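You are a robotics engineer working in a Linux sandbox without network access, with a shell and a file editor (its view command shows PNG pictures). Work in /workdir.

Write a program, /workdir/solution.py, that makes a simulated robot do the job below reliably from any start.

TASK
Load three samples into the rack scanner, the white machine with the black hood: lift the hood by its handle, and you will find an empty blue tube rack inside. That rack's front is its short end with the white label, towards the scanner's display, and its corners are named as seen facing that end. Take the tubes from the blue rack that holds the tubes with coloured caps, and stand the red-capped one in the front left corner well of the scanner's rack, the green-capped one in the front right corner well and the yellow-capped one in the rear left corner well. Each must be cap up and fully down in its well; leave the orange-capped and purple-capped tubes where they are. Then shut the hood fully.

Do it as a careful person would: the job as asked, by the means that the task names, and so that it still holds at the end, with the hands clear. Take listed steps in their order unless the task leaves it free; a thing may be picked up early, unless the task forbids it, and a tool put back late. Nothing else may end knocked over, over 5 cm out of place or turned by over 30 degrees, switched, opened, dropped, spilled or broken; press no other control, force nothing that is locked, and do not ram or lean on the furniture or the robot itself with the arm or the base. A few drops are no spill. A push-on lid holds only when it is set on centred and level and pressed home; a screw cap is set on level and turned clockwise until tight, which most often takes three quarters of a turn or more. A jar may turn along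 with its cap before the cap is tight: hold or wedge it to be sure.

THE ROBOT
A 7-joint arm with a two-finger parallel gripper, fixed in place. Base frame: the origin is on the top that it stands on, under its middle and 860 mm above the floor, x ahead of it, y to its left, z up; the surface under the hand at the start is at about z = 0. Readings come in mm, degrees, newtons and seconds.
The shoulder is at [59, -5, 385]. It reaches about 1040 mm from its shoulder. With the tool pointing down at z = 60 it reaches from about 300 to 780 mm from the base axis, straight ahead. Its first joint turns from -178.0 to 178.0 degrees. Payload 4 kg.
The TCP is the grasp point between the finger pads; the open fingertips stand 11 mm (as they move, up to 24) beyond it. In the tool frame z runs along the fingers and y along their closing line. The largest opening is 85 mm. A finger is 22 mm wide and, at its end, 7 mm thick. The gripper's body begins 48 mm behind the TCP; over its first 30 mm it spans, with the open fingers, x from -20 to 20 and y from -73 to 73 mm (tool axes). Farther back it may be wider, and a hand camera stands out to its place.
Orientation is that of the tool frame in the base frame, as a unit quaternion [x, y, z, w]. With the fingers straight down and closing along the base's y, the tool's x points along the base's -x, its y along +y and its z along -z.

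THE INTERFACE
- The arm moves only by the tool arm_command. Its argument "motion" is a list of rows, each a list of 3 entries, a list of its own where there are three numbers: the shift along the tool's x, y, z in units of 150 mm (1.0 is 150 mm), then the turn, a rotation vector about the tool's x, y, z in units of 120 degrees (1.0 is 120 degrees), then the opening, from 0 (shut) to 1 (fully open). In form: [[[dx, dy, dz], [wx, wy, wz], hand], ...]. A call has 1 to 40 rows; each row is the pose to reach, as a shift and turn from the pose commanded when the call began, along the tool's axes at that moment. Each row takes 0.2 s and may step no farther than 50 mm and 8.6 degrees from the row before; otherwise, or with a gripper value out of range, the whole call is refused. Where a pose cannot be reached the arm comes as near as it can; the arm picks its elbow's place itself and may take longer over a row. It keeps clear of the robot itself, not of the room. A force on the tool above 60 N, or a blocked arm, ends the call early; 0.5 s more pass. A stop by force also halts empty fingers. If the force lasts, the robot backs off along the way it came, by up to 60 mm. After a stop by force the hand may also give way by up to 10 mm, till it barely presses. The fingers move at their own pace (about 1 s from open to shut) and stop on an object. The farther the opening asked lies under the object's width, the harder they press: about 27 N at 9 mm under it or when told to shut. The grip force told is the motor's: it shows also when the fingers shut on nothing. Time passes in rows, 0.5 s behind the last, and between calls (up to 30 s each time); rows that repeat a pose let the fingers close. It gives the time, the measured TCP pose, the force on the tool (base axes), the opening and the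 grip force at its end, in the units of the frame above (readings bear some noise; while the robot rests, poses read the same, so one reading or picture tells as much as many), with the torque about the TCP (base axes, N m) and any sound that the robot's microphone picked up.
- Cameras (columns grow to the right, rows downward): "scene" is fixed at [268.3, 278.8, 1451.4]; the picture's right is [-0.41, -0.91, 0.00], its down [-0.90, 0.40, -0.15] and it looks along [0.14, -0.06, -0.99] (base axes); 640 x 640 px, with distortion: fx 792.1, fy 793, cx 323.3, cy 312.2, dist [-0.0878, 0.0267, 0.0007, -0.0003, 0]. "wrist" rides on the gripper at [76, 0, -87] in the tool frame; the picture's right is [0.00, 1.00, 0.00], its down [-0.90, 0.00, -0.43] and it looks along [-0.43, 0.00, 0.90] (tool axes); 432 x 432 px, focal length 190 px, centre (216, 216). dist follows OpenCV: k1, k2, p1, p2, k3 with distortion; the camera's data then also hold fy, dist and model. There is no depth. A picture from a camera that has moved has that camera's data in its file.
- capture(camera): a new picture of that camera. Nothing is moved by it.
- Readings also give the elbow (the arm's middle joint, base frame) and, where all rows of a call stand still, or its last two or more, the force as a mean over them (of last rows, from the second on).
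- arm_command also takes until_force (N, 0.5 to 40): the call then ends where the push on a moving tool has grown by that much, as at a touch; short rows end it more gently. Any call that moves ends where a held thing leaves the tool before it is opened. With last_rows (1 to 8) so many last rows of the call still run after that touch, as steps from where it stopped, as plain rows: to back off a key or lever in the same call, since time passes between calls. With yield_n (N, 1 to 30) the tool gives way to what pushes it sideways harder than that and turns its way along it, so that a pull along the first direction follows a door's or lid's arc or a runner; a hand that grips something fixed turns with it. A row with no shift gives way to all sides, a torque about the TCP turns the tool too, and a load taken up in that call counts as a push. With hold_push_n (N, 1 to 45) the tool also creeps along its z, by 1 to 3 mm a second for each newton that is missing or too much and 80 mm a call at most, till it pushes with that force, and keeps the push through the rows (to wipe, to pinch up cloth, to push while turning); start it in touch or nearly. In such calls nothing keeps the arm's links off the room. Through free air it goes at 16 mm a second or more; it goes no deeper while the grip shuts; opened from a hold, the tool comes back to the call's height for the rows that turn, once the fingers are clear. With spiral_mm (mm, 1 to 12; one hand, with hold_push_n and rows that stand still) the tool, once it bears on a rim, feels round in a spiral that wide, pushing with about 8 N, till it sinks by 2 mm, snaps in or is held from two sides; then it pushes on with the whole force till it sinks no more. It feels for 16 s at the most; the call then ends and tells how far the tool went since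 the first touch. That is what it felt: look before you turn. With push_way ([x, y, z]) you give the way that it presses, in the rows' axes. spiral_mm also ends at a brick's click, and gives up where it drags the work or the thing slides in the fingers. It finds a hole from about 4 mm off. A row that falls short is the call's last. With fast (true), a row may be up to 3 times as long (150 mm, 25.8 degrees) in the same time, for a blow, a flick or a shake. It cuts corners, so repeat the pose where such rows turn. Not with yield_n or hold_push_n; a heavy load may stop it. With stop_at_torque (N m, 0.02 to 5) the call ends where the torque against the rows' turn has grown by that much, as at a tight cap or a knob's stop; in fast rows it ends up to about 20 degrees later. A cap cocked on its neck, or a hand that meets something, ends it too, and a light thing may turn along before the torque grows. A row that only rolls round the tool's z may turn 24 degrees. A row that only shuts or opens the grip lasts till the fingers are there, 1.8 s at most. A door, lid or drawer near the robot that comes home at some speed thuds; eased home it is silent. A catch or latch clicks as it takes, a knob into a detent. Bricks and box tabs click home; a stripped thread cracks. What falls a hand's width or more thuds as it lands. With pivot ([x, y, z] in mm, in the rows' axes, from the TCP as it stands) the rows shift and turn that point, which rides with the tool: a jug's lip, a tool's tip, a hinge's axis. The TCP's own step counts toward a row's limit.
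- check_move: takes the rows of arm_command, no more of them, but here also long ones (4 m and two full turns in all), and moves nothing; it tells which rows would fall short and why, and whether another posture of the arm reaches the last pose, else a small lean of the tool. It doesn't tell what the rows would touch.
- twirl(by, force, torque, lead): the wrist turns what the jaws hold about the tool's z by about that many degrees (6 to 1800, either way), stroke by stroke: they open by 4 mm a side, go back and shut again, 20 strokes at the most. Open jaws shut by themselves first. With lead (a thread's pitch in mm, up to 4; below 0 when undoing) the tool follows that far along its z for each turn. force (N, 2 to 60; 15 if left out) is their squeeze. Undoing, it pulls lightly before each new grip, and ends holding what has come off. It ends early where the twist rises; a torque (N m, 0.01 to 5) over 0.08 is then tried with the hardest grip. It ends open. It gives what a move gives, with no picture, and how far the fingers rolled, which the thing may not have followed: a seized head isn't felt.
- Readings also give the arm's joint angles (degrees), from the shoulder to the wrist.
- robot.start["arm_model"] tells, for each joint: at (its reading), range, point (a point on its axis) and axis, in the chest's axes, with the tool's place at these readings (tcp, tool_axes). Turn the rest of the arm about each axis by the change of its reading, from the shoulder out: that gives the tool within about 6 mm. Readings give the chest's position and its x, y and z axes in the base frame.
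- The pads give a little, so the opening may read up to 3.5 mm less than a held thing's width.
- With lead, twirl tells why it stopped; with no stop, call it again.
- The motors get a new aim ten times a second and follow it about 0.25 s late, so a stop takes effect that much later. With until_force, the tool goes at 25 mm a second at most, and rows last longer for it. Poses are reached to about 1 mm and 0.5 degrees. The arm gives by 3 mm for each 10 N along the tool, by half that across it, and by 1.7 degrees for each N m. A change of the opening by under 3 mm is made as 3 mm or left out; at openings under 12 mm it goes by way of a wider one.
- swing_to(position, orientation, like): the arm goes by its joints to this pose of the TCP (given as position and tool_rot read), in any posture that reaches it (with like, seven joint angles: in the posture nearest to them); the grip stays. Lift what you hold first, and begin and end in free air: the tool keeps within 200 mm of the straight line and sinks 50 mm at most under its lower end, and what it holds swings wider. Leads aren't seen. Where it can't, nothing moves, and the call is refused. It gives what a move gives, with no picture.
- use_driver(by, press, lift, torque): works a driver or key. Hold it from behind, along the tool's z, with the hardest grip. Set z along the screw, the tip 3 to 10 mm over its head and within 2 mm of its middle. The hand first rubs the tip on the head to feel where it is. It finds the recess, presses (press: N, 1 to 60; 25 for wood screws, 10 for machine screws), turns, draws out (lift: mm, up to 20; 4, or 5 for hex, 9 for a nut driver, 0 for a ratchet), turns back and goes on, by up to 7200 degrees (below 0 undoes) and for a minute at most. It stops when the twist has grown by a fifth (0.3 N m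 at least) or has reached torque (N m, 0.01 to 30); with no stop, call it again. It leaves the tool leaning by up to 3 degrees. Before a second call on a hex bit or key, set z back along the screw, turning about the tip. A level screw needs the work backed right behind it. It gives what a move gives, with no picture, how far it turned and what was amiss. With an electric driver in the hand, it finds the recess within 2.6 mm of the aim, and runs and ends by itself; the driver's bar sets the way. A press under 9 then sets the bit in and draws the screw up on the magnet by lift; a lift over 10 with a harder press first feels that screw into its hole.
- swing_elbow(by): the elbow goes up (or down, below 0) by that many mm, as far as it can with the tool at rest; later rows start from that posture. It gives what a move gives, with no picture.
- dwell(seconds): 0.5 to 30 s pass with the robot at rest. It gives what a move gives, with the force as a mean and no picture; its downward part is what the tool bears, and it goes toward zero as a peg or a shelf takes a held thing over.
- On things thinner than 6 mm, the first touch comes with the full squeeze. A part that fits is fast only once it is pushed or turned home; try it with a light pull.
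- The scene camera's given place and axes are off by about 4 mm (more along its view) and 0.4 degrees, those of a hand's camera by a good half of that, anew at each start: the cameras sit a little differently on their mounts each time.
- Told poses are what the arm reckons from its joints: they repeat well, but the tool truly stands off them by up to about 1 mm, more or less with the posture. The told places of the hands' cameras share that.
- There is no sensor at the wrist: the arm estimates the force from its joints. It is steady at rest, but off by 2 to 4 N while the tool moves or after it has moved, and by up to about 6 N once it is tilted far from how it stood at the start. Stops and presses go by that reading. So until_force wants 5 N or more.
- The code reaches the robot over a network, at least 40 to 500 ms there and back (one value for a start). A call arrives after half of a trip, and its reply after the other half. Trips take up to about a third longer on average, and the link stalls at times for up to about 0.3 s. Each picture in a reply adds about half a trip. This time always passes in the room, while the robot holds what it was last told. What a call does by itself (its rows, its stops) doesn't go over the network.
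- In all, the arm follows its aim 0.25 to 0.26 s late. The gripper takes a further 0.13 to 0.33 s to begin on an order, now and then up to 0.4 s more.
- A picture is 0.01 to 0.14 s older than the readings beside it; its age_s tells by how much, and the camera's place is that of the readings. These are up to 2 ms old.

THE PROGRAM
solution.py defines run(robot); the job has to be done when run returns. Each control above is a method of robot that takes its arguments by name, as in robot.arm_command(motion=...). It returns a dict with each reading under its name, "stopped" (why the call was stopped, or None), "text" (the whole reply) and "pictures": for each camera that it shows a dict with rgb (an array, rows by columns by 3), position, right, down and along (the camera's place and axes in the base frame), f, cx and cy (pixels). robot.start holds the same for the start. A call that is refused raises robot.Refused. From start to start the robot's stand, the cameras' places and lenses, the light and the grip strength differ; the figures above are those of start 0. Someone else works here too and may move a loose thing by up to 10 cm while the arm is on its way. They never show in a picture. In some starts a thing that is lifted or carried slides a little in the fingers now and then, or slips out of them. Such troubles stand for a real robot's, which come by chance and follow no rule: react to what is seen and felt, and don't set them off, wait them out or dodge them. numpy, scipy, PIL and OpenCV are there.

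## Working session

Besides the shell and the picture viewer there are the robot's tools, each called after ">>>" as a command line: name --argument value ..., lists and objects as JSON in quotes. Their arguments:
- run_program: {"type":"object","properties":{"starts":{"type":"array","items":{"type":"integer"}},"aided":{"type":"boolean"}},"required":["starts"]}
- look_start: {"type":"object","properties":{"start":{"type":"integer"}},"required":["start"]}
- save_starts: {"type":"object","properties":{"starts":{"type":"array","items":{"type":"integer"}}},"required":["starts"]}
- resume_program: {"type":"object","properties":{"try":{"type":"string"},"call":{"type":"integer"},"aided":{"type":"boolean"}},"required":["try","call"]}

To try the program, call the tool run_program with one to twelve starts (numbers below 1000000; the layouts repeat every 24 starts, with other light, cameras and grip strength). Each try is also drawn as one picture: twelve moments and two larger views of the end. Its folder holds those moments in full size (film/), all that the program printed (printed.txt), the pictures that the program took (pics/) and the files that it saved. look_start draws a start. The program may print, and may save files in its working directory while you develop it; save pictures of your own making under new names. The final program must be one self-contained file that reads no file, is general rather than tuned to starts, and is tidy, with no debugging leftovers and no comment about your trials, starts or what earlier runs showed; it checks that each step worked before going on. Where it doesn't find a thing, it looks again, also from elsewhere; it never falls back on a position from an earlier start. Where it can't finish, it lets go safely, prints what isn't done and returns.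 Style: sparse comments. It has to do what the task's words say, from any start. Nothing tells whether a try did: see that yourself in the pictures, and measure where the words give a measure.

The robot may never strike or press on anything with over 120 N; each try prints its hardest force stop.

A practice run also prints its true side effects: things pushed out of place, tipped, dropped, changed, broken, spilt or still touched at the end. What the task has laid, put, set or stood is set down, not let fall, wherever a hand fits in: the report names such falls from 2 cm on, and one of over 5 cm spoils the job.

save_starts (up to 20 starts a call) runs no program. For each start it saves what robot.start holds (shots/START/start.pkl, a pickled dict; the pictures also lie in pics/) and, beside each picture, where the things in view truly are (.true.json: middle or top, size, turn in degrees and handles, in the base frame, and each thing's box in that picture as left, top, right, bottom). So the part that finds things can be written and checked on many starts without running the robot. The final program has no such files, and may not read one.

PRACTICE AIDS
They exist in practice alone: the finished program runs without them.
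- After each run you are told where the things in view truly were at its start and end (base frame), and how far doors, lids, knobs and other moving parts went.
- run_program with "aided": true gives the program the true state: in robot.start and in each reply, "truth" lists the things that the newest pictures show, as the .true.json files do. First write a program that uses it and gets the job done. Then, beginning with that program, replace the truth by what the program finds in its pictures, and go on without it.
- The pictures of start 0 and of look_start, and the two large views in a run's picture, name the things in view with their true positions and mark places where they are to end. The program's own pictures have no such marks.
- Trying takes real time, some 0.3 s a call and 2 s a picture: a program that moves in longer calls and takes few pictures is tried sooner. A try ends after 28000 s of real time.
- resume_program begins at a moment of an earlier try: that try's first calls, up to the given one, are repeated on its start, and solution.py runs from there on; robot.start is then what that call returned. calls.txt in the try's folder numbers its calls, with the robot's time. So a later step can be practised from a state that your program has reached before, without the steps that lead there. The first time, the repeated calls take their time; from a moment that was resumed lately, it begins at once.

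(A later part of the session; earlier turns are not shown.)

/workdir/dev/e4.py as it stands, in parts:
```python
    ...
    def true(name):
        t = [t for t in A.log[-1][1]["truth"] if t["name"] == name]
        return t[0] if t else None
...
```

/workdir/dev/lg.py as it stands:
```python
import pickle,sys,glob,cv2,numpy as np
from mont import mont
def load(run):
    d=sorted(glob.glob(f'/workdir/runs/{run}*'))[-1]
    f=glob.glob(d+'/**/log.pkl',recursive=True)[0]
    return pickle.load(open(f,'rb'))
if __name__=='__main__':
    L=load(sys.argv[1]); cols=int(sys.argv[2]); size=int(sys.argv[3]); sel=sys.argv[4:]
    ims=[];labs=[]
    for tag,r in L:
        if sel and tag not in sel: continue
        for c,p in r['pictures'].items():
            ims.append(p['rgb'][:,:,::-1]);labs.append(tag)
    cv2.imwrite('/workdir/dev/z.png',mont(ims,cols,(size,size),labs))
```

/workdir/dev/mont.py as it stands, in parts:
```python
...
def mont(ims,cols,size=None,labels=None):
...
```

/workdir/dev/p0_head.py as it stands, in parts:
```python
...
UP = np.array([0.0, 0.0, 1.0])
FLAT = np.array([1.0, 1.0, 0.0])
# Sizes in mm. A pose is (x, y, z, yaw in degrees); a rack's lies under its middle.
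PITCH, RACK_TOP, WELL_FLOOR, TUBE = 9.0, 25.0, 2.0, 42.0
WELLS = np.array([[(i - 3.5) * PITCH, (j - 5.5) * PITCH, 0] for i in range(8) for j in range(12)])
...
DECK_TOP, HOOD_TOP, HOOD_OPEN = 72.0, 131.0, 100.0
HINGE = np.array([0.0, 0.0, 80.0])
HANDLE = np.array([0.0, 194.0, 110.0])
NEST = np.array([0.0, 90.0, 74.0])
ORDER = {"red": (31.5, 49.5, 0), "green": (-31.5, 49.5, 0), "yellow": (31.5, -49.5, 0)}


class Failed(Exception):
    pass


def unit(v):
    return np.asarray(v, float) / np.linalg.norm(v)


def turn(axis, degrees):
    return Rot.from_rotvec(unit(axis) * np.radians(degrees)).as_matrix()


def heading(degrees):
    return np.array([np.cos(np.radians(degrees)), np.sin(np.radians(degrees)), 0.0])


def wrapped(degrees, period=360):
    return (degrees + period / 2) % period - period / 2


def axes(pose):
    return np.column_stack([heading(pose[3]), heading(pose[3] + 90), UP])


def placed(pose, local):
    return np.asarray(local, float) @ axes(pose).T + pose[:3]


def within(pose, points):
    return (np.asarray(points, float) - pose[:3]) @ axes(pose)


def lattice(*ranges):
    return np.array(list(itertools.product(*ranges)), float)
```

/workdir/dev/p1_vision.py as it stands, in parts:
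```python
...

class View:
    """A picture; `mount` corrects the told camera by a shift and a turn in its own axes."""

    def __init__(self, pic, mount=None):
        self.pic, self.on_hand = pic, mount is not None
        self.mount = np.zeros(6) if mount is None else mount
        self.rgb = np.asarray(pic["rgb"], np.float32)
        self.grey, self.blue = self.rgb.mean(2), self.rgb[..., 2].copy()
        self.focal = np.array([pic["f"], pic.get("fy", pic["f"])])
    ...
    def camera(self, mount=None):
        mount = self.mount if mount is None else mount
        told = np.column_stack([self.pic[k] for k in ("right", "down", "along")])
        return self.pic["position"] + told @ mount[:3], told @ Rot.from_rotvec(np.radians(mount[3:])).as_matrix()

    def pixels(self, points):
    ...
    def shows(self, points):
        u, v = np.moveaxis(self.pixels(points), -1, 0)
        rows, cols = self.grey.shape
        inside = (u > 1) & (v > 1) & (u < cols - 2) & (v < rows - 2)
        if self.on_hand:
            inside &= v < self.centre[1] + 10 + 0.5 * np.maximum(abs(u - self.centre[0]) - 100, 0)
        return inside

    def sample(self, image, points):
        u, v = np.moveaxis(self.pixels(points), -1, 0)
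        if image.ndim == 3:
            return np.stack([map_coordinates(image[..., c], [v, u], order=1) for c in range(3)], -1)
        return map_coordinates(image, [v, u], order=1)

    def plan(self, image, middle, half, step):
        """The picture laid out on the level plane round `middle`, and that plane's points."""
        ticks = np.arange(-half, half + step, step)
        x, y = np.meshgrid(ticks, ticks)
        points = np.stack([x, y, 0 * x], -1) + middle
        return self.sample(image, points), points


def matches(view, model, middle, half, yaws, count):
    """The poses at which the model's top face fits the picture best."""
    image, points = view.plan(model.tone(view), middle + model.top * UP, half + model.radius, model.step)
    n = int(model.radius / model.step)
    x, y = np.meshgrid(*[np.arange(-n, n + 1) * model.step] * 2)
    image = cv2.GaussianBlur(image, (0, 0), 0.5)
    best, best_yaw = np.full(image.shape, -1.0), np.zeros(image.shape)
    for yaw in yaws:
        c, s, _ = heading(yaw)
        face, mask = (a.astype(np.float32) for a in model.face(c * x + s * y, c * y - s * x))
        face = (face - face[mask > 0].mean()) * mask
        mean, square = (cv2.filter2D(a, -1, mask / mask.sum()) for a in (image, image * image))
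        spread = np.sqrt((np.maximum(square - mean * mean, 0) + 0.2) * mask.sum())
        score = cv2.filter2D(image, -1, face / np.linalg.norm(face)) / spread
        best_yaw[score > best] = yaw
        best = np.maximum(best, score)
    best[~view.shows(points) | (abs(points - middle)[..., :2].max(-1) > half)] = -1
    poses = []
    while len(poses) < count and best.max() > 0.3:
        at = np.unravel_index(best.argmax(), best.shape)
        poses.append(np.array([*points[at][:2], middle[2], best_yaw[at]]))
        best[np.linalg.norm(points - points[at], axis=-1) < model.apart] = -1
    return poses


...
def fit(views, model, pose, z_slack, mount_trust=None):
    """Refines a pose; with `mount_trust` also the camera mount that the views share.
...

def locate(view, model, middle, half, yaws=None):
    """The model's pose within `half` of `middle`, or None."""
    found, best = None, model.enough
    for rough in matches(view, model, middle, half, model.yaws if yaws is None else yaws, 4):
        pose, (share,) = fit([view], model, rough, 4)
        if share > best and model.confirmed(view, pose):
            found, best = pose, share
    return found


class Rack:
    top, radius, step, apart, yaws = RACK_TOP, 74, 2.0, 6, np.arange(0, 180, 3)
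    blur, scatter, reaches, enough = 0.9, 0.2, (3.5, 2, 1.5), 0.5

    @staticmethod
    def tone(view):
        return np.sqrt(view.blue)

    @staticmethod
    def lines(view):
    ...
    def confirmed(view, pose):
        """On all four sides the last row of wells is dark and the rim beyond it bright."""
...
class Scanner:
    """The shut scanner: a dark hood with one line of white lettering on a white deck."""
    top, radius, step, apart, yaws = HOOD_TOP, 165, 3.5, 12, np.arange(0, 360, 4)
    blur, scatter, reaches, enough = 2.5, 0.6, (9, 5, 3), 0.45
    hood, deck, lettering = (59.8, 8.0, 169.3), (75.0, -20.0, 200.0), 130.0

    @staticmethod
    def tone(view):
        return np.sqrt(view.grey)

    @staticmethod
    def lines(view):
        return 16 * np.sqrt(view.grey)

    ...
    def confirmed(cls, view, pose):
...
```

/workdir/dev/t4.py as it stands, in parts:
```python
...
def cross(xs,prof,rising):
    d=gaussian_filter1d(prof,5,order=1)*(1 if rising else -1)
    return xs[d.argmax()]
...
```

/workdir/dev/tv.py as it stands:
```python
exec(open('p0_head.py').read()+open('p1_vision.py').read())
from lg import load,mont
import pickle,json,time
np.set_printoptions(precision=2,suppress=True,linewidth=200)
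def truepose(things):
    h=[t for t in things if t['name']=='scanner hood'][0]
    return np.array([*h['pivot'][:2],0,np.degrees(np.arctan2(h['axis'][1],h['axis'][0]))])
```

View /workdir/dev/m1.png

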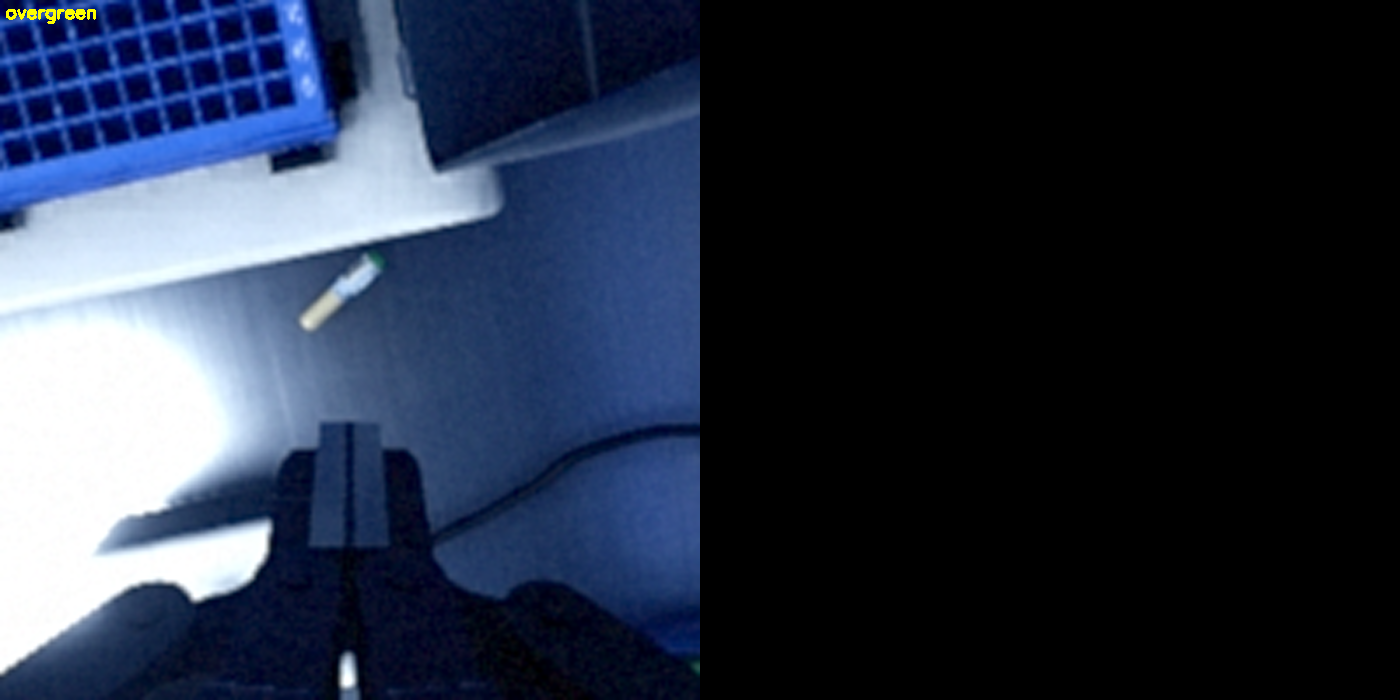

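```bash
cd /workdir/dev
cat > t10.py <<'E'
from tv import *
def bare(v):
    im=cv2.GaussianBlur(np.sqrt(v.rgb+10),(0,0),1.3)
    g=np.hypot(*np.gradient(im,axis=(0,1))).max(2)
    smooth=cv2.erode(np.uint8(g<0.2),np.ones((3,3)))
    n,lab,st,_=cv2.connectedComponentsWithStats(smooth,connectivity=4)
    mm=v.camera()[0][2]/v.focal[0]
    big=st[:,4]*mm*mm>200**2; big[0]=False
    return cv2.dilate(np.uint8(big[lab]),np.ones((5,5))),g
ims=[];labs=[]
for i in (0,1,4,5):
    L=load('007_start%d'%i); D=dict(L)
    for tag,cam in (('start','scene'),('start','wrist'),('scan0','wrist'),('srcred','wrist')):
        v=View(D[tag]['pictures'][cam],np.zeros(6) if cam=='wrist' else None)
        m,g=bare(v); im=v.rgb.copy(); im[m==0]=im[m==0]*.6+[100,0,0]
        ims.append(np.uint8(im[...,::-1]));labs.append(tag)
cv2.imwrite('z.png',mont(ims,4,(380,380),labs))
E
python t10.py; cat e5.py | head -40; nproc
```

```text
def run(robot):
    import builtins
    out = open("out.txt", "w")
    def pr(*a): builtins.print(*a, file=out, flush=True)
    globals()["print"] = pr
    np.set_printoptions(precision=1, suppress=True)
    A = Arm(robot)
    h = [t for t in robot.start["truth"] if t["name"] == "scanner hood"][0]
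    ax = unit(h["axis"]); piv = np.array(h["pivot"]); piv[2] = 0; fw = np.cross(UP, ax)
    W = lambda a, f, z: piv + a * ax + f * fw + z * UP
    R = leaning(turn(UP, -25) @ ax, 15)
    p = W(30, 140, 200)
    E = lambda: A.measured()[0] - A.p
    for k in range(2):
        A.swing(p + 30 * UP, R); pr("swing", E())
        e = []
        for _ in range(5):
            A.go(p + 4 * UP, hold=0); a = E(); A.go(p, hold=0); e += [a, E(), "|"]
        pr("updown", *e)
        e = []
        for _ in range(5):
            A.go(p + 4 * UP, hold=0); A.go(p, step=2, hold=0, until_force=6); e.append(E())
        pr("updown uf", *e)
        e = []
        for j in range(10):
            A.go(p + [0.1 * j, 0, 0], hold=0); e.append(E())
        pr("steps", *e)
        e = []
        for j in range(10):
            A.go(p - j * UP, hold=0); e.append(E())
        pr("down", *e)
    A.go(W(-120, 240, 220))
    for tilt, gap in ((0, 0), (0, 8), (0, 24), (0, 40), (15, 8), (-15, 8), (35, 8), (-35, 8), (-45, 8)):
        R = leaning(ax, tilt)
        A.go(W(-160, 270, 120), R, gap=gap, hold=0)
        A.go(W(-160, 270, 32))
        A.go(W(-160, 270, 10), step=1, until_force=6); pr(tilt, gap); A.report("touch")
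        A.go(W(-160, 270, 120))
2
```

View /workdir/dev/z.png

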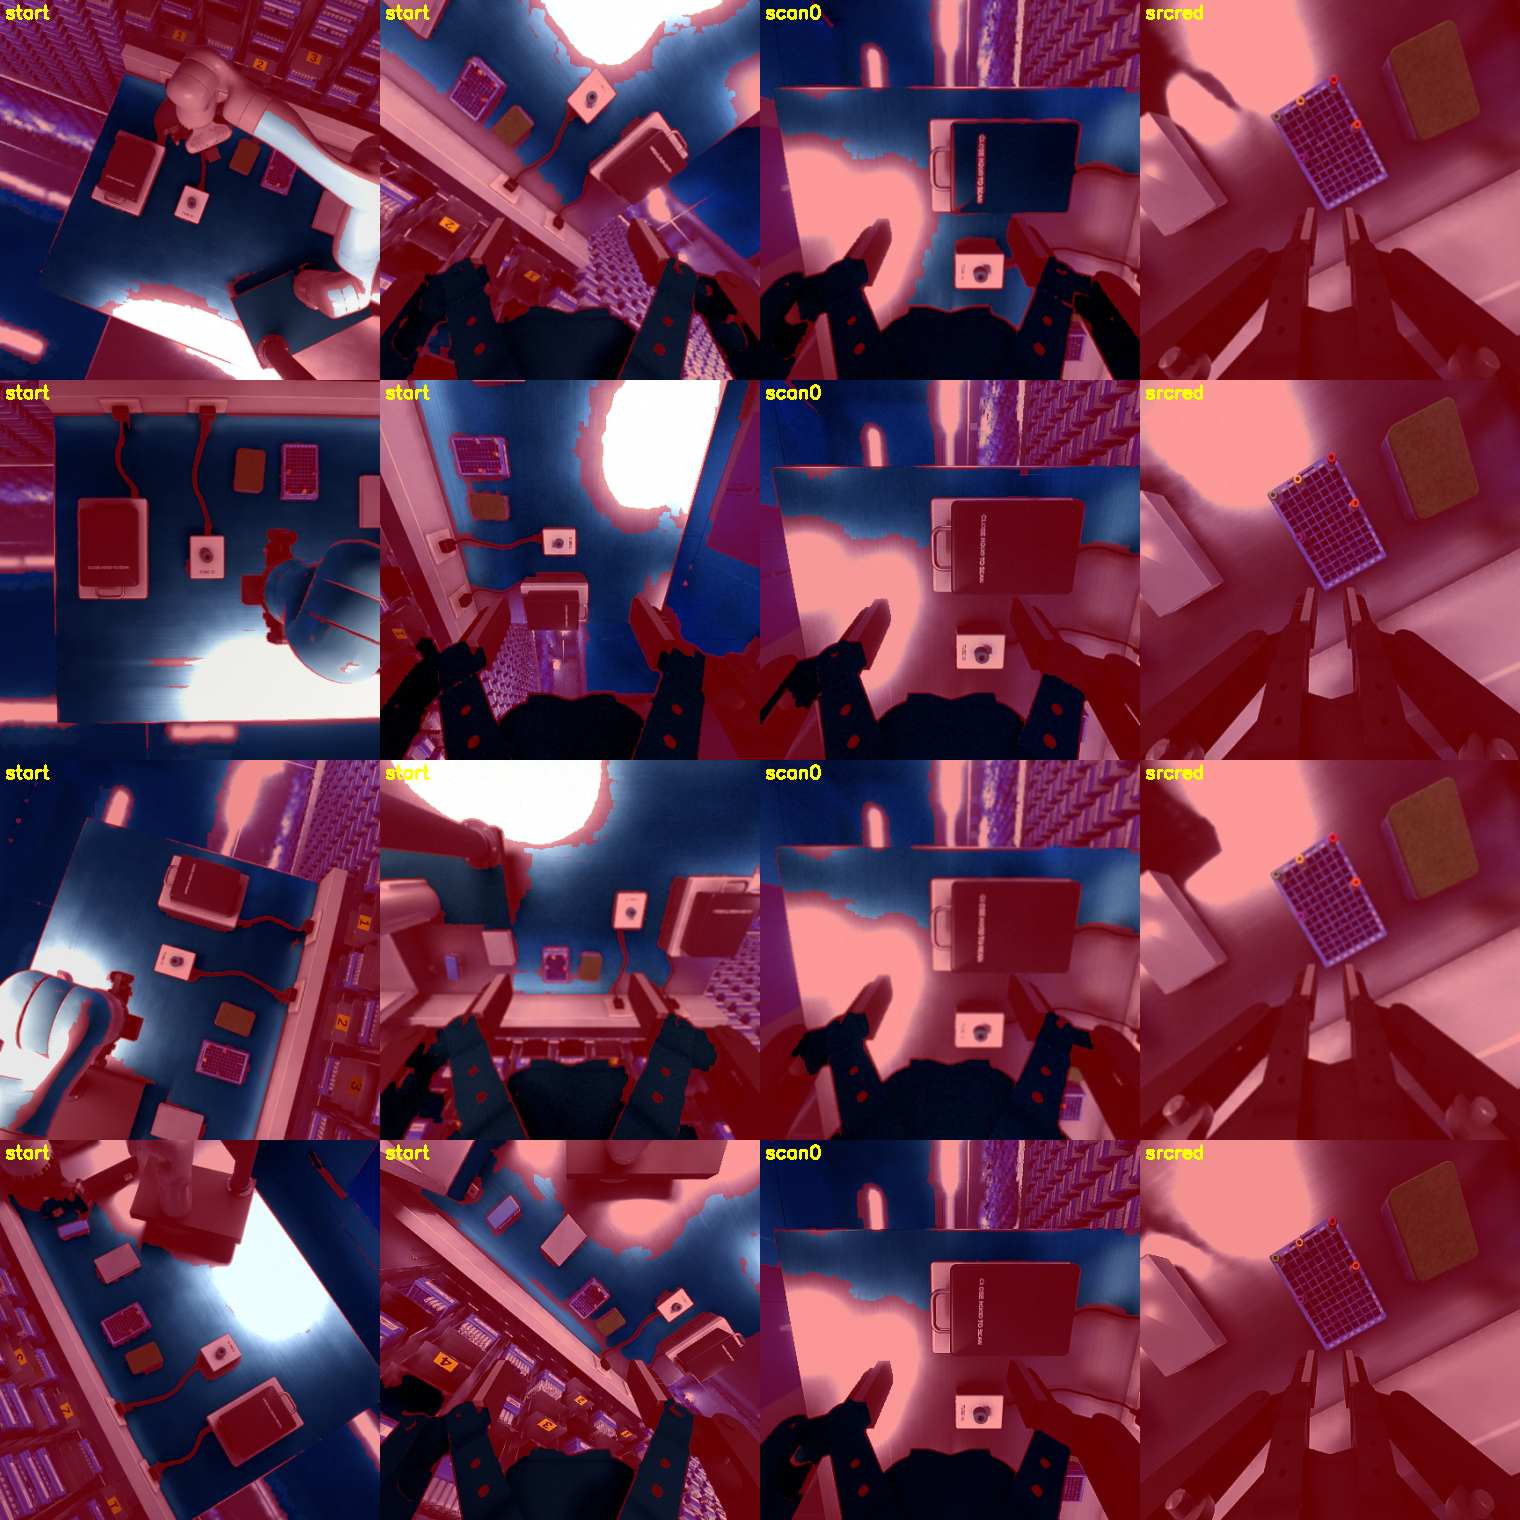

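>>> save_starts --starts '[100,101,102,103,104,105,106,107,108,109,110,111,112,113,114,115,116,117,118,119]'

```text
shots/100: start.pkl, pics/000_scene.true.json, pics/000_wrist.true.json
shots/101: start.pkl, pics/000_scene.true.json, pics/000_wrist.true.json
shots/102: start.pkl, pics/000_scene.true.json, pics/000_wrist.true.json
shots/103: start.pkl, pics/000_scene.true.json, pics/000_wrist.true.json
shots/104: start.pkl, pics/000_scene.true.json, pics/000_wrist.true.json
shots/105: start.pkl, pics/000_scene.true.json, pics/000_wrist.true.json
shots/106: start.pkl, pics/000_scene.true.json, pics/000_wrist.true.json
shots/107: start.pkl, pics/000_scene.true.json, pics/000_wrist.true.json
shots/108: start.pkl, pics/000_scene.true.json, pics/000_wrist.true.json
shots/109: start.pkl, pics/000_scene.true.json, pics/000_wrist.true.json
shots/110: start.pkl, pics/000_scene.true.json, pics/000_wrist.true.json
shots/111: start.pkl, pics/000_scene.true.json, pics/000_wrist.true.json
shots/112: start.pkl, pics/000_scene.true.json, pics/000_wrist.true.json
shots/113: start.pkl, pics/000_scene.true.json, pics/000_wrist.true.json
shots/114: start.pkl, pics/000_scene.true.json, pics/000_wrist.true.json
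shots/115: start.pkl, pics/000_scene.true.json, pics/000_wrist.true.json
shots/116: start.pkl, pics/000_scene.true.json, pics/000_wrist.true.json
shots/117: start.pkl, pics/000_scene.true.json, pics/000_wrist.true.json
shots/118: start.pkl, pics/000_scene.true.json, pics/000_wrist.true.json
shots/119: start.pkl, pics/000_scene.true.json, pics/000_wrist.true.json
```

```bash
cd /workdir/dev; python - <<'E'
s=open('p1_vision.py').read()
s=s.replace("""        return np.sqrt(view.grey)

    @staticmethod
    def lines(view):
        return 16""","""        return np.sqrt(view.grey)

    @staticmethod
    def lines(view):
        return 16""")
open('p1_vision.py','w').write(s)
E
cat > t11.py <<'E'
from tv import *
i=3
s=pickle.load(open(f'../shots/{i}/start.pkl','rb'))
S=truepose(json.load(open(f'../shots/{i}/pics/000_scene.true.json'))['things'])
v=View(s['pictures']['scene'])
for p in matches(v,Scanner,np.array([300,200,0.]),700,Scanner.yaws,10):
    q,sh=fit([v],Scanner,p,4)
    print(within(S,p[:3]),p[3]-S[3],within(S,q[:3]),sh,Scanner.confirmed(v,q))
print(matches(v,Scanner,S[:3],20,Scanner.yaws,3))
E
python t11.py
```

```text
[-569.22  218.5     0.  ] -33.0 [-569.56  223.64   -0.35] [np.float64(0.1565217391304348)] False
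[-556.85  211.07    0.  ] -33.0 [-551.    211.43    0.52] [np.float64(0.14782608695652175)] False
[79.2  25.46  0.  ] 91.0 [78.97 25.18  2.83] [np.float64(0.1386861313868613)] False
[-581.6   225.92    0.  ] -33.0 [-576.46  227.     -0.07] [np.float64(0.18421052631578946)] False
[12.37 -1.77  0.  ] -1.0 [12.75 -2.67  4.39] [np.float64(0.9714285714285714)] True
[79.2  10.61  0.  ] 91.0 [78.09 11.89  1.77] [np.float64(0.12408759124087591)] False
[76.72 37.83  0.  ] 95.0 [78.89 37.79  2.78] [np.float64(0.10948905109489052)] False
[-546.95  201.17    0.  ] -33.0 [-545.29  207.68    1.48] [np.float64(0.1826086956521739)] False
[76.72 57.63  0.  ] 91.0 [79.05 51.7   2.67] [np.float64(0.23357664233576642)] True
[-593.97  233.35    0.  ] -37.0 [-586.16  230.37    0.12] [np.float64(0.13043478260869565)] False
[array([657.5, 287. ,   0. ,  48. ]), array([647., 280.,   0.,  40.]), array([647., 294.,   0., 316.])]
```

```bash
cd /workdir/dev; python - <<'E'
s=open('p0_head.py').read()
s=s.replace('''ORDER = {"red": (31.5, 49.5, 0), "green": (-31.5, 49.5, 0), "yellow": (31.5, -49.5, 0)}


class Failed(Exception):
    pass
''','''ORDER = {"red": (31.5, 49.5, 0), "green": (-31.5, 49.5, 0), "yellow": (31.5, -49.5, 0)}
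HUES = {"red": 348, "orange": 16, "yellow": 50, "green": 160, None: 221, "purple": 254}

SHOULDER = np.array([59.0, -5.0, 385.0])
TIP, WRIST = 23.8, 310.0  # from the TCP on to the shut fingertips and back to the wrist
LEAN, STEEP_LEAN = 15.0, 48.0  # of the hand to a tube that it took standing, or lying
CRUISE = 165.0  # TCP height at which a held tube passes over things on the bench


class Failed(Exception):
    pass


class Slipped(Failed):
    pass
''')
s=s.replace('''PITCH, RACK_TOP, WELL_FLOOR, TUBE = 9.0, 25.0, 2.0, 42.0''','''PITCH, RACK_TOP, WELL_DEPTH, TUBE, CAP_TOP = 9.0, 25.0, 23.0, 42.0, 44.0''')
s=s.replace('''def wrapped(''','''def bearing(v):
    return np.degrees(np.arctan2(v[1], v[0]))


def apart(a, b):
    return np.linalg.norm(np.asarray(a)[..., :2] - np.asarray(b)[..., :2], axis=-1)


def wrapped(''')
open('p0_head.py','w').write(s)

s=open('p1_vision.py').read()
s=s.replace('''    def plan(self,''','''    def sight_line(self, pixel, heights):
        eye, rot = self.camera()
        ray = rot @ np.r_[(pixel - self.centre) / self.focal, 1]
        return eye + np.multiply.outer((heights - eye[2]) / min(ray[2], -0.1), ray)

    def plan(self,''')
s=s.replace('def matches(view, model, middle, half, yaws, count):','def matches(view, model, middle, half, yaws, avoid):')
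s=s.replace('''    poses = []
    while len(poses) < count and''','''    for other in avoid:
        best[apart(points, other) < model.radius] = -1
    poses = []
    while len(poses) < model.tries and''')
s=s.replace("best[np.linalg.norm(points - points[at], axis=-1) < model.apart] = -1","best[apart(points, points[at]) < model.spacing] = -1")
s=s.replace('def locate(view, model, middle, half, yaws=None):','def locate(view, model, middle, half, yaws=None, avoid=()):')
s=s.replace('else yaws, 4):','else yaws, avoid):')
s=s.replace('''            found, best = pose, share
''','''            found, best = pose, share
            if share > 0.85:
                break
''')
s=s.replace('top, radius, step, apart, yaws = RACK_TOP, 74, 2.0, 6,','top, radius, step, spacing, tries, yaws = RACK_TOP, 74, 2.0, 6, 6,')
s=s.replace('top, radius, step, apart, yaws = HOOD_TOP, 165, 3.5, 12,','top, radius, step, spacing, tries, yaws = HOOD_TOP, 165, 3.5, 12, 24,')
s=s.replace("    image = cv2.GaussianBlur(image, (0, 0), 0.5)","    image = blurred(image, 0.5)")
s=s.replace('''class View:''','''def blurred(image, sigma):
    return cv2.GaussianBlur(image, (0, 0), sigma)


class View:''')
open('p1_vision.py','w').write(s)
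E
cat > p2_tubes.py <<'E'


def cap_colour(view, top):
    rgb = view.sample(view.rgb, top + lattice((-1.6, 0, 1.6), (-1.6, 0, 1.6), [0])).mean(0)
    hue, saturation, value = cv2.cvtColor(np.float32([[rgb]]), cv2.COLOR_RGB2HSV)[0, 0]
    name = min(HUES, key=lambda n: abs(wrapped(hue - HUES[n])))
    return name if saturation > 0.28 and value > 20 else None


def tint(view, colour):
    """A picture that is bright on such a cap and near zero on all that is blue, grey or white."""
    r, g, b = np.moveaxis(view.rgb, -1, 0)
    if colour == "green":
        return np.maximum(g - np.maximum(0.68 * r + 0.32 * b, r), 0)
    return np.maximum(r - np.maximum(g, 0.7 * b) if colour == "red" else np.minimum(r, g) - b, 0)


def caps_in(view, rack):
    """The tops of the caps in a rack, by colour."""
    tops = placed(rack, WELLS + CAP_TOP * UP)
    tops = tops[view.shows(tops)]
    r, g, b = view.sample(blurred(view.rgb, 1.5), tops).T
    vivid = abs(g - 0.68 * r - 0.32 * b) + np.maximum(r - b, 0)
    caps = {cap_colour(view, top): top for top in tops[np.argsort(vivid)]}
    caps.pop(None, None)
    return caps


def cap_is_at(view, colour, top):
    weights, points = view.plan(tint(view, colour), top - UP, 8, 0.5)
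    points = points[weights > 0.4 * weights.max()]
    note("cap check", colour, cap_colour(view, top), len(points) and points.mean(0) - top)  #D
    return cap_colour(view, top) == colour and len(points) > 0 and apart(points.mean(0), top) < 2.5


def foot_offset(view, foot, way):
    """How far along `way` the held tube's foot is seen from where it should be, over a blue rack."""
    steps = np.arange(-4, 14, 0.1)
    strip = foot + steps[:, None, None] * way + np.linspace(-1, 1, 3)[:, None] * np.cross(UP, way)
    fall = -10 * gaussian_filter1d(view.sample(view.rgb, strip)[..., 0].mean(1), 6, order=1, mode="nearest")
    note("foot edge", steps[fall.argmax()], fall.max())  #D
    return steps[fall.argmax()] - 2.6 if fall.max() > 6 else 0.0


def body_evidence(view, cap, ways):
    """For each way from the cap, how much a thin warm-toned strip lies where the sample would be."""
    line = cap + np.arange(23, 38, 2.0)[:, None, None] * ways
    aside = np.cross(ways, line - view.camera()[0])
    aside /= np.linalg.norm(aside, axis=-1, keepdims=True) + 1e-9
    warmth = blurred(view.rgb[..., 0] - view.blue, 1.5)
    left, middle, right = (view.sample(warmth, line + d * aside) for d in (-7, 0, 7))
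    strip = np.clip(np.minimum(middle - np.maximum(left, right), 2 * (middle + 12)), 0, None) * view.shows(line)
    return np.sqrt(strip).mean(0) ** 2


def stray_tube(views, colour, others, floor_under):
    """A tube anywhere in the views: its cap's middle and the way to its foot, or None."""
    spots = [blurred(t, 1.8) - blurred(t, 6) for t in (tint(v, colour) for v in views)]
    ways = np.array([unit(heading(a) + rise * UP) for a in range(0, 360, 3) for rise in (0, -0.3, 0.3, -0.7, 0.7)])
    nearby = lattice(*[np.arange(-2, 2.1, 0.5)] * 3) * [1, 1, 2]

    def answers(points):
        return np.sort([v.sample(s, points) * v.shows(points) for v, s in zip(views, spots)], 0)[-3:]

    caps, found, best = list(others), None, 0
    for view, spot in zip(views, spots):
        peaks = np.argwhere((spot == cv2.dilate(spot, np.ones((11, 11)))) & (spot > 4))
        for peak in sorted(peaks, key=lambda p: -spot[tuple(p)])[:12]:
            line = view.sight_line(peak[::-1], np.arange(0, 145, 0.5))
            close = line[answers(line)[:-1].sum(0).argmax()] + nearby
            cap = close[answers(close).sum(0).argmax()]
            strength = answers(cap[None])[-2, 0]
            if strength < 4 or any(np.linalg.norm(cap - c) < 6 for c in caps):
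                continue
            caps.append(cap)
            body = np.sort([body_evidence(v, cap, ways) for v in views], 0)[-3:-1].mean(0) * (1 - 0.2 * abs(ways[:, 2]))
            upright = cap[2] - floor_under(cap) > 12 and sum(cap_colour(v, cap) == colour for v in views) > 1
            note("  candidate", DEV.local(cap), strength, body.max(), ways[body.argmax()], upright)  #D
            if body.max() > 10:
                score, way = np.sqrt(strength * body.max()), ways[body.argmax()]
            else:
                score, way = strength * (upright and strength > 12), -UP
            if score > best:
                found, best = (cap, way), score
    return found


def bare_bench(view, seeds):
    """A mask of the smooth stretch of the picture on which most of the seeds lie."""
    slope = np.hypot(*np.gradient(blurred(np.sqrt(view.rgb + 10), 1.3), axis=(0, 1))).max(2)
    _, labels = cv2.connectedComponents(cv2.erode(np.uint8(slope < 0.2), np.ones((3, 3))), connectivity=4)
    u, v = view.pixels(seeds[view.shows(seeds)]).astype(int).T
    bench = labels == 1 + np.bincount(labels[v, u], minlength=2)[1:].argmax()
    thin = int(16 * view.focal[0] / view.camera()[0][2]) | 1
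    return np.float32(cv2.morphologyEx(cv2.dilate(np.uint8(bench), np.ones((5, 5))), cv2.MORPH_CLOSE, np.ones((thin, thin))))
E
cat > p3_arm.py <<'E'


# ---------------------------------------------------------------- moving

def leaning(way, tilt):
    """Tool axes: the camera on the side `way`, the fingers pointing down and `tilt` degrees towards it."""
    cos, sin, _ = heading(tilt)
    x, z = cos * way + sin * UP, sin * way - cos * UP
    return np.column_stack([x, np.cross(z, x), z])


def outward(point, roll=0):
    return heading(bearing(point[:3] - SHOULDER) + roll)


def roll_of(position, rotation):
    return wrapped(bearing(rotation[:, 1]) - 90 - bearing(position - SHOULDER))


def raised(position, height):
    return np.r_[position[:2], max(position[2], height)]


def fingertips(opening):
    return TIP - max(opening - 13, 0) ** 2 / 420


def hand_shape(opening):
    """Points that fill the hand and its camera, in the tool's axes."""
    z = np.r_[np.arange(fingertips(opening), -80, -6), np.arange(-80, -300, -20)]
    half_x = np.interp(-z, (0, 14, 22, 48, 72, 80, 160), (11, 13, 18, 20, 20, 38, 46))
    spread = np.minimum(opening / 2 + np.array([7, 9, 15, 33, 52, 60]), 73)
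    half_y = np.interp(-z, (-20, -5, 14, 22, 48, 75, 105), np.r_[spread, 45])
    square = lattice(np.linspace(-1, 1, 4), np.linspace(-1, 1, 8), [1])
    body = square * np.column_stack([half_x, half_y, z])[:, None]
    return np.vstack([*body, lattice((55, 80, 105), (-25, 0, 25), (-125, -100, -75))])


class Arm:
    """Moves to poses in the base frame and keeps track of the commanded one, which rows start from."""

    def __init__(self, robot):
        self.robot, self.mount, self.holding = robot, np.zeros(6), False
        self.read(robot.start)
        self.aim, self.opening = (self.position, self.rotation), np.clip(self.gap, 0, 85)

    def read(self, reply):
        self.position = np.array(reply["position"], float)
        self.rotation = Rot.from_quat(reply["tool_rot"]).as_matrix()
        self.gap = reply["finger_gap"]

    def look(self):
        return View(self.robot.capture(camera="wrist")["pictures"]["wrist"], self.mount)

    def path(self, stops, step=35, angle=8):
        """Poses through the stops, turning the way round that keeps the wrist off its limit."""
        poses = [self.aim]
        for p1, r1 in stops:
            p0, r0 = poses[-1]
            spin = wrapped(bearing(p1 - SHOULDER) - bearing(p0 - SHOULDER)) + roll_of(p1, r1) - roll_of(p0, r0)
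            rest = Rot.from_matrix(r0.T @ turn(UP, -spin) @ r1).as_rotvec()
            count = max(np.linalg.norm(p1 - p0) / step, (abs(spin) + np.degrees(np.linalg.norm(rest))) / angle, 1)
            poses += [(p0 + s * (p1 - p0), turn(UP, s * spin) @ r0 @ Rot.from_rotvec(s * rest).as_matrix())
                      for s in np.linspace(0, 1, int(np.ceil(count)) + 1)[1:]]
        return poses[1:]

    def rows(self, poses):
        p0, r0 = self.aim
        return [[((p - p0) @ r0 / 150).tolist(), (Rot.from_matrix(r0.T @ r).as_rotvec(degrees=True) / 120).tolist(),
                 float(self.opening / 85)] for p, r in poses]

    def reaches(self, stops):
        rows = self.rows(self.path(stops, 150, 30))
        try:
            return "every row is in reach" in self.robot.check_move(motion=rows)["text"]
        except self.robot.Refused:
            return False

    def settle(self, reply, aim):
        """Takes in a move's reply; tells whether it ended at a touch."""
        self.read(reply)
        stopped = reply["stopped"] or ""
        touched = "as much as was asked" in stopped
        if touched:
            way = unit(aim[0] - self.aim[0])
            self.aim = aim[0] + way * (way @ (self.position - aim[0])), aim[1]
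        else:
            self.aim = (self.position, self.rotation) if stopped else aim
        if self.holding and (self.gap < 3 or "left the tool" in stopped):
            self.holding = False
            raise Slipped("it slipped out of the fingers")
        if stopped and not touched:
            raise Failed(stopped)
        return touched

    def follow(self, poses, **limits):
        while poses:
            turns = [Rot.from_matrix(self.aim[1].T @ r).magnitude() for _, r in poses[:40]]
            count = next((i for i, t in enumerate(turns) if t > 2.9), 40)
            part, poses = poses[:count], poses[count:]
            if self.settle(self.robot.arm_command(motion=self.rows(part), **limits), part[-1]):
                return True
        return False

    def through(self, stops, step=35):
        self.follow(self.path(stops + stops[-1:] * 2, step))

    def go(self, position, rotation=None, step=35):
        self.through([(position, self.aim[1] if rotation is None else rotation)], step)

    def rise(self, by, step=35):
        self.go(self.aim[0] + by * UP, step=step)

    def feel(self, position, step=3, force=6):
        """Goes straight to the position unless it touches something first, and tells whether it did."""
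        return self.follow(self.path([(position, self.aim[1])] * 2, step), until_force=force)

    def swing(self, position, rotation):
        """Goes by the joints into the plain elbow-up posture, which also fixes the commanded pose anew."""
        like = [float(bearing(position - SHOULDER)), 35, 0, 95, 0, 45, float(roll_of(position, rotation))]
        try:
            reply = self.robot.swing_to(position=position.tolist(), like=like,
                                        orientation=Rot.from_matrix(rotation).as_quat().tolist())
        except self.robot.Refused:
            self.go(position, rotation)
        else:
            self.settle(reply, (position, rotation))

    def open(self, opening):
        self.opening, self.holding = opening, False
        self.follow([self.aim])

    def grip(self, widest=11):
        self.open(0)
        self.holding = 5 < self.gap < widest
        return self.holding
E
cat > p4_job.py <<'E'


# ---------------------------------------------------------------- the job

class Job:
    def __init__(self, robot):
        self.robot, self.arm = robot, Arm(robot)
        self.home = self.arm.position
        self.scenes = []
        self.scanner = self.nest = self.source = None
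        self.caps = {}  # tops of the tubes that stand in racks
        self.astray = {}  # where tubes that are in neither hand nor rack were last
        self.loaded, self.shut = set(), True

    # -- keeping clear

    def boxes(self):
        """Known obstacles as (pose, middle, half size)."""
        if self.scanner is None:
            return []
        hood = ((0, 100, 100), (60, 100, 31)) if self.shut else ((0, -40, 172), (60, 45, 100))
        racks = [(rack, (0, 0, 0), (43, 64, RACK_TOP)) for rack in (self.nest, self.source) if rack is not None]
        tubes = [(np.r_[top, 0], (0, 0, -20), (4.5, 4.5, 20)) for top in self.caps.values()]
        return [(self.scanner, *hood), (self.scanner, (0, 90, 0), (75, 110, DECK_TOP))] + racks + tubes

    def floor_under(self, point):
        return max([0] + [pose[2] + half[2] for pose, middle, half in self.boxes()
                          if middle[2] == 0 and (abs(within(pose, point) - middle) < half)[:2].all()])

    def crowding(self, position, rotation, opening, margin):
        """By how much the hand comes nearer than the margin to a known obstacle."""
        points = hand_shape(opening) @ rotation.T + position
        return max([0] + [margin - (abs(within(pose, points) - middle) - half).max(1).min()
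                          for pose, middle, half in self.boxes()])

    def clutter_map(self):
        """A function that tells how far points on the bench are covered by things, from 0 to 1."""
        self.scene()
        seeds = self.nest[:3] * FLAT + np.array([r * heading(a) for r in (150, 200, 250) for a in range(0, 360, 5)])
        seeds = seeds[apart(seeds, SHOULDER) < apart(self.nest, SHOULDER)]
        masks = [(view, bare_bench(view, seeds)) for view in self.scenes[-3:]]
        return lambda points: 1 - np.max([view.sample(mask, points * FLAT) for view, mask in masks], 0)

    def route(self, position, rotation):
        here, now = self.arm.aim
        goal = (position, rotation)
        ways = [[goal], [(raised(here, 340), now), (raised(position, 340), rotation), goal]]
        if self.scanner is not None:
            aside = raised(placed(self.scanner, (-self.side * 170, 190, CRUISE)), min(here[2], position[2]))
            ways.append([(aside, now), (aside, rotation), goal])
        return min(ways, key=lambda stops: sum(1 + 5 * self.crowding(*pose, self.arm.opening, 10)
                                               for pose in self.arm.path(stops, 25, 12)))

    def travel(self, position, rotation, step=35):
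        self.arm.through(self.route(position, rotation), step)

    def choose(self, options, margin):
        """Of (cost, position, rotation, opening) the best that is clear and in reach from above."""
        def total(option):
            cost, position, rotation, opening = option
            stretch = np.linalg.norm(position - WRIST * rotation[:, 2] - SHOULDER)
            awkward = 0.3 * max(abs(stretch - 520) - 90, 0) + max(abs(roll_of(position, rotation)) - 120, 0)
            turned = abs(roll_of(position, rotation) + wrapped(bearing(position - SHOULDER) - bearing(self.way)))
            return cost + awkward + 0.1 * turned + 30 * self.crowding(position, rotation, opening, margin)

        for _, position, rotation, opening in sorted(options, key=total)[:16]:
            stops = self.route(raised(position, CRUISE), rotation) + [(position, rotation)]
            if self.crowding(position, rotation, opening, margin) < 9 and self.arm.reaches(stops):
                note("chose", DEV.local(position), "roll", roll_of(position, rotation), "cost", total((_, position, rotation, opening)), "crowd", self.crowding(position, rotation, opening, margin), opening)  #D
                return position, rotation, opening
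        raise Failed("the hand has no clear way there")

    # -- looking

    def scene(self):
        self.scenes.append(View(self.robot.capture(camera="scene")["pictures"]["scene"]))
        return self.scenes[-1]

    def survey(self):
        """Views of the bench: those at hand first, then new ones with the arm at other places."""
        yield from list(self.scenes[:1])
        for swing in (None, 0, 20, -20):
            if swing is not None:
                position = SHOULDER + 300 * outward(self.home, swing) - 50 * UP
                self.travel(position, leaning(outward(position, 3 * swing), 10))
            yield self.scene()
            yield self.arm.look()

    def sightings(self, model, avoid=()):
        for view in self.survey():
            pose = locate(view, model, view.sight_line(view.centre, 0.0), 650, avoid=avoid)
            note("sighting", model.__name__, view.on_hand, pose if pose is None else DEV.pose(pose))  #D
            if pose is not None:
                yield pose * [1, 1, 0, 1]

    def view_of(self, spot, distance, rolls=range(-135, 136, 15)):
        rotations = [leaning(outward(spot, roll), LEAN) for roll in rolls]
        places = [(raised(spot - r @ (ahead, 0, distance), 110), r, ahead) for r in rotations for ahead in (60, 120)]
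        position, rotation, _ = self.choose([(ahead, p, r, self.arm.opening) for p, r, ahead in places], 20)
        self.travel(raised(position, CRUISE), rotation)
        self.arm.swing(raised(position, CRUISE), rotation)
        self.arm.go(position)
        return self.arm.look()

    def rolled_views(self, rolls):
        position, rotation = self.arm.aim
        views = []
        for roll in rolls:
            stops = [(position, rotation @ turn(UP, roll))]
            if self.arm.reaches(stops):
                self.arm.through(stops)
                views.append(self.arm.look())
        return views

    def above_handle(self, scanner):
        aim = placed(scanner, (0, 170, 110))
        rotation = leaning(outward(aim), LEAN)
        return aim - 140 * rotation[:, 2], rotation

    def find_scanner(self):
        for rough in self.sightings(Scanner):
            self.arm.swing(*self.above_handle(rough))
            views = [self.arm.look()] + self.rolled_views((90, -90))
            for view in views:
                pose = locate(view, Scanner, rough[:3], 120)
                if pose is not None and apart(pose, rough) < 40:
                    self.scanner = fit(views, Scanner, pose * [1, 1, 0, 1], 0.1)[0]
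                    self.side = np.sign(axes(pose)[:, 0] @ outward(pose))
                    self.way = axes(self.scanner) @ (heading(-25) * [self.side, 1, 1])
                    note("scanner", DEV.pose(self.scanner))  #D
                    return
        raise Failed("the scanner was not found")

    def view_nest(self):
        rotation = leaning(self.way, LEAN)
        pose = placed(self.scanner, NEST) + 78 * UP - 60 * self.way, rotation
        self.travel(*pose)
        return self.arm.look()

    def find_nest(self):
        """Finds the scanner's rack and, from several sides of it, how the hand's camera truly sits."""
        aim = placed(self.scanner, NEST + (0, 30, RACK_TOP))
        rotation = leaning(outward(aim), LEAN)
        self.travel(aim - 110 * rotation[:, 2], rotation)
        views = [self.arm.look()] + self.rolled_views((-90, 90))
        self.travel(placed(self.scanner, (-self.side * 100, 170, 190)), leaning(self.way, LEAN))
        views = [self.arm.look(), self.view_nest()][::-1] + views
        for view in views:
            pose = locate(view, Rack, placed(self.scanner, NEST), 15, self.scanner[3] + np.array([-2, 0, 2]))
            if pose is not None:
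                pose[2] = NEST[2]
                self.nest = fit(views, Rack, pose, 0.1, np.array([2, 2, 3, 0.2, 0.2, 0.2]))[0]
                note("nest", DEV.pose(self.nest), "mount", self.arm.mount)  #D
                return
        raise Failed("no rack was found in the scanner")

    def find_source(self):
        """Takes a close look at the rack with the coloured caps, wherever it stands by now."""
        avoid = [self.nest]
        for guess in itertools.chain([] if self.source is None else [self.source], self.sightings(Rack, avoid)):
            close = True
            for _ in range(5):
                view = self.view_of(guess[:3] + RACK_TOP * UP, 100 if close else 220)
                pose = locate(view, Rack, guess[:3] * FLAT, 150, avoid=avoid)
                note("source", close, pose if pose is None else DEV.pose(pose))  #D
                if pose is None and not close:
                    break
                if pose is not None and close and apart(pose, guess) < 35:
                    caps = caps_in(view, pose)
                    note({c: within(pose, t)[:2] for c, t in caps.items()})  #D
                    if caps:
                        self.source = pose
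                        self.caps = {**caps, **{c: self.well_top(c) for c in self.loaded}}
                        return caps
                    avoid.append(pose)
                    break
                guess, close = (guess, False) if pose is None else (pose, True)
        raise Failed("the rack with the coloured caps was not found")

    def views_round(self, spot, distance, rolls=range(-135, 136, 15)):
        views = [self.view_of(spot, distance, rolls)]
        position, rotation = self.arm.aim
        for shift in ((0, 55, 0), (-50, 0, 0), (0, -55, 0), (50, 0, 0)):
            pose = position + rotation @ shift * FLAT, rotation
            if len(views) < 4 and not self.crowding(*pose, self.arm.opening, 15) and self.arm.reaches([pose]):
                self.travel(*pose)
                views.append(self.arm.look())
        return views

    def find_stray(self, colour):
        """Searches where the tube was last, then along its whole way, and looks closely at what it finds."""
        last = self.astray[colour]
        spots = [last, last, (self.nest[:3] + self.source[:3]) / 2, placed(self.scanner, (0, 260, 0)),
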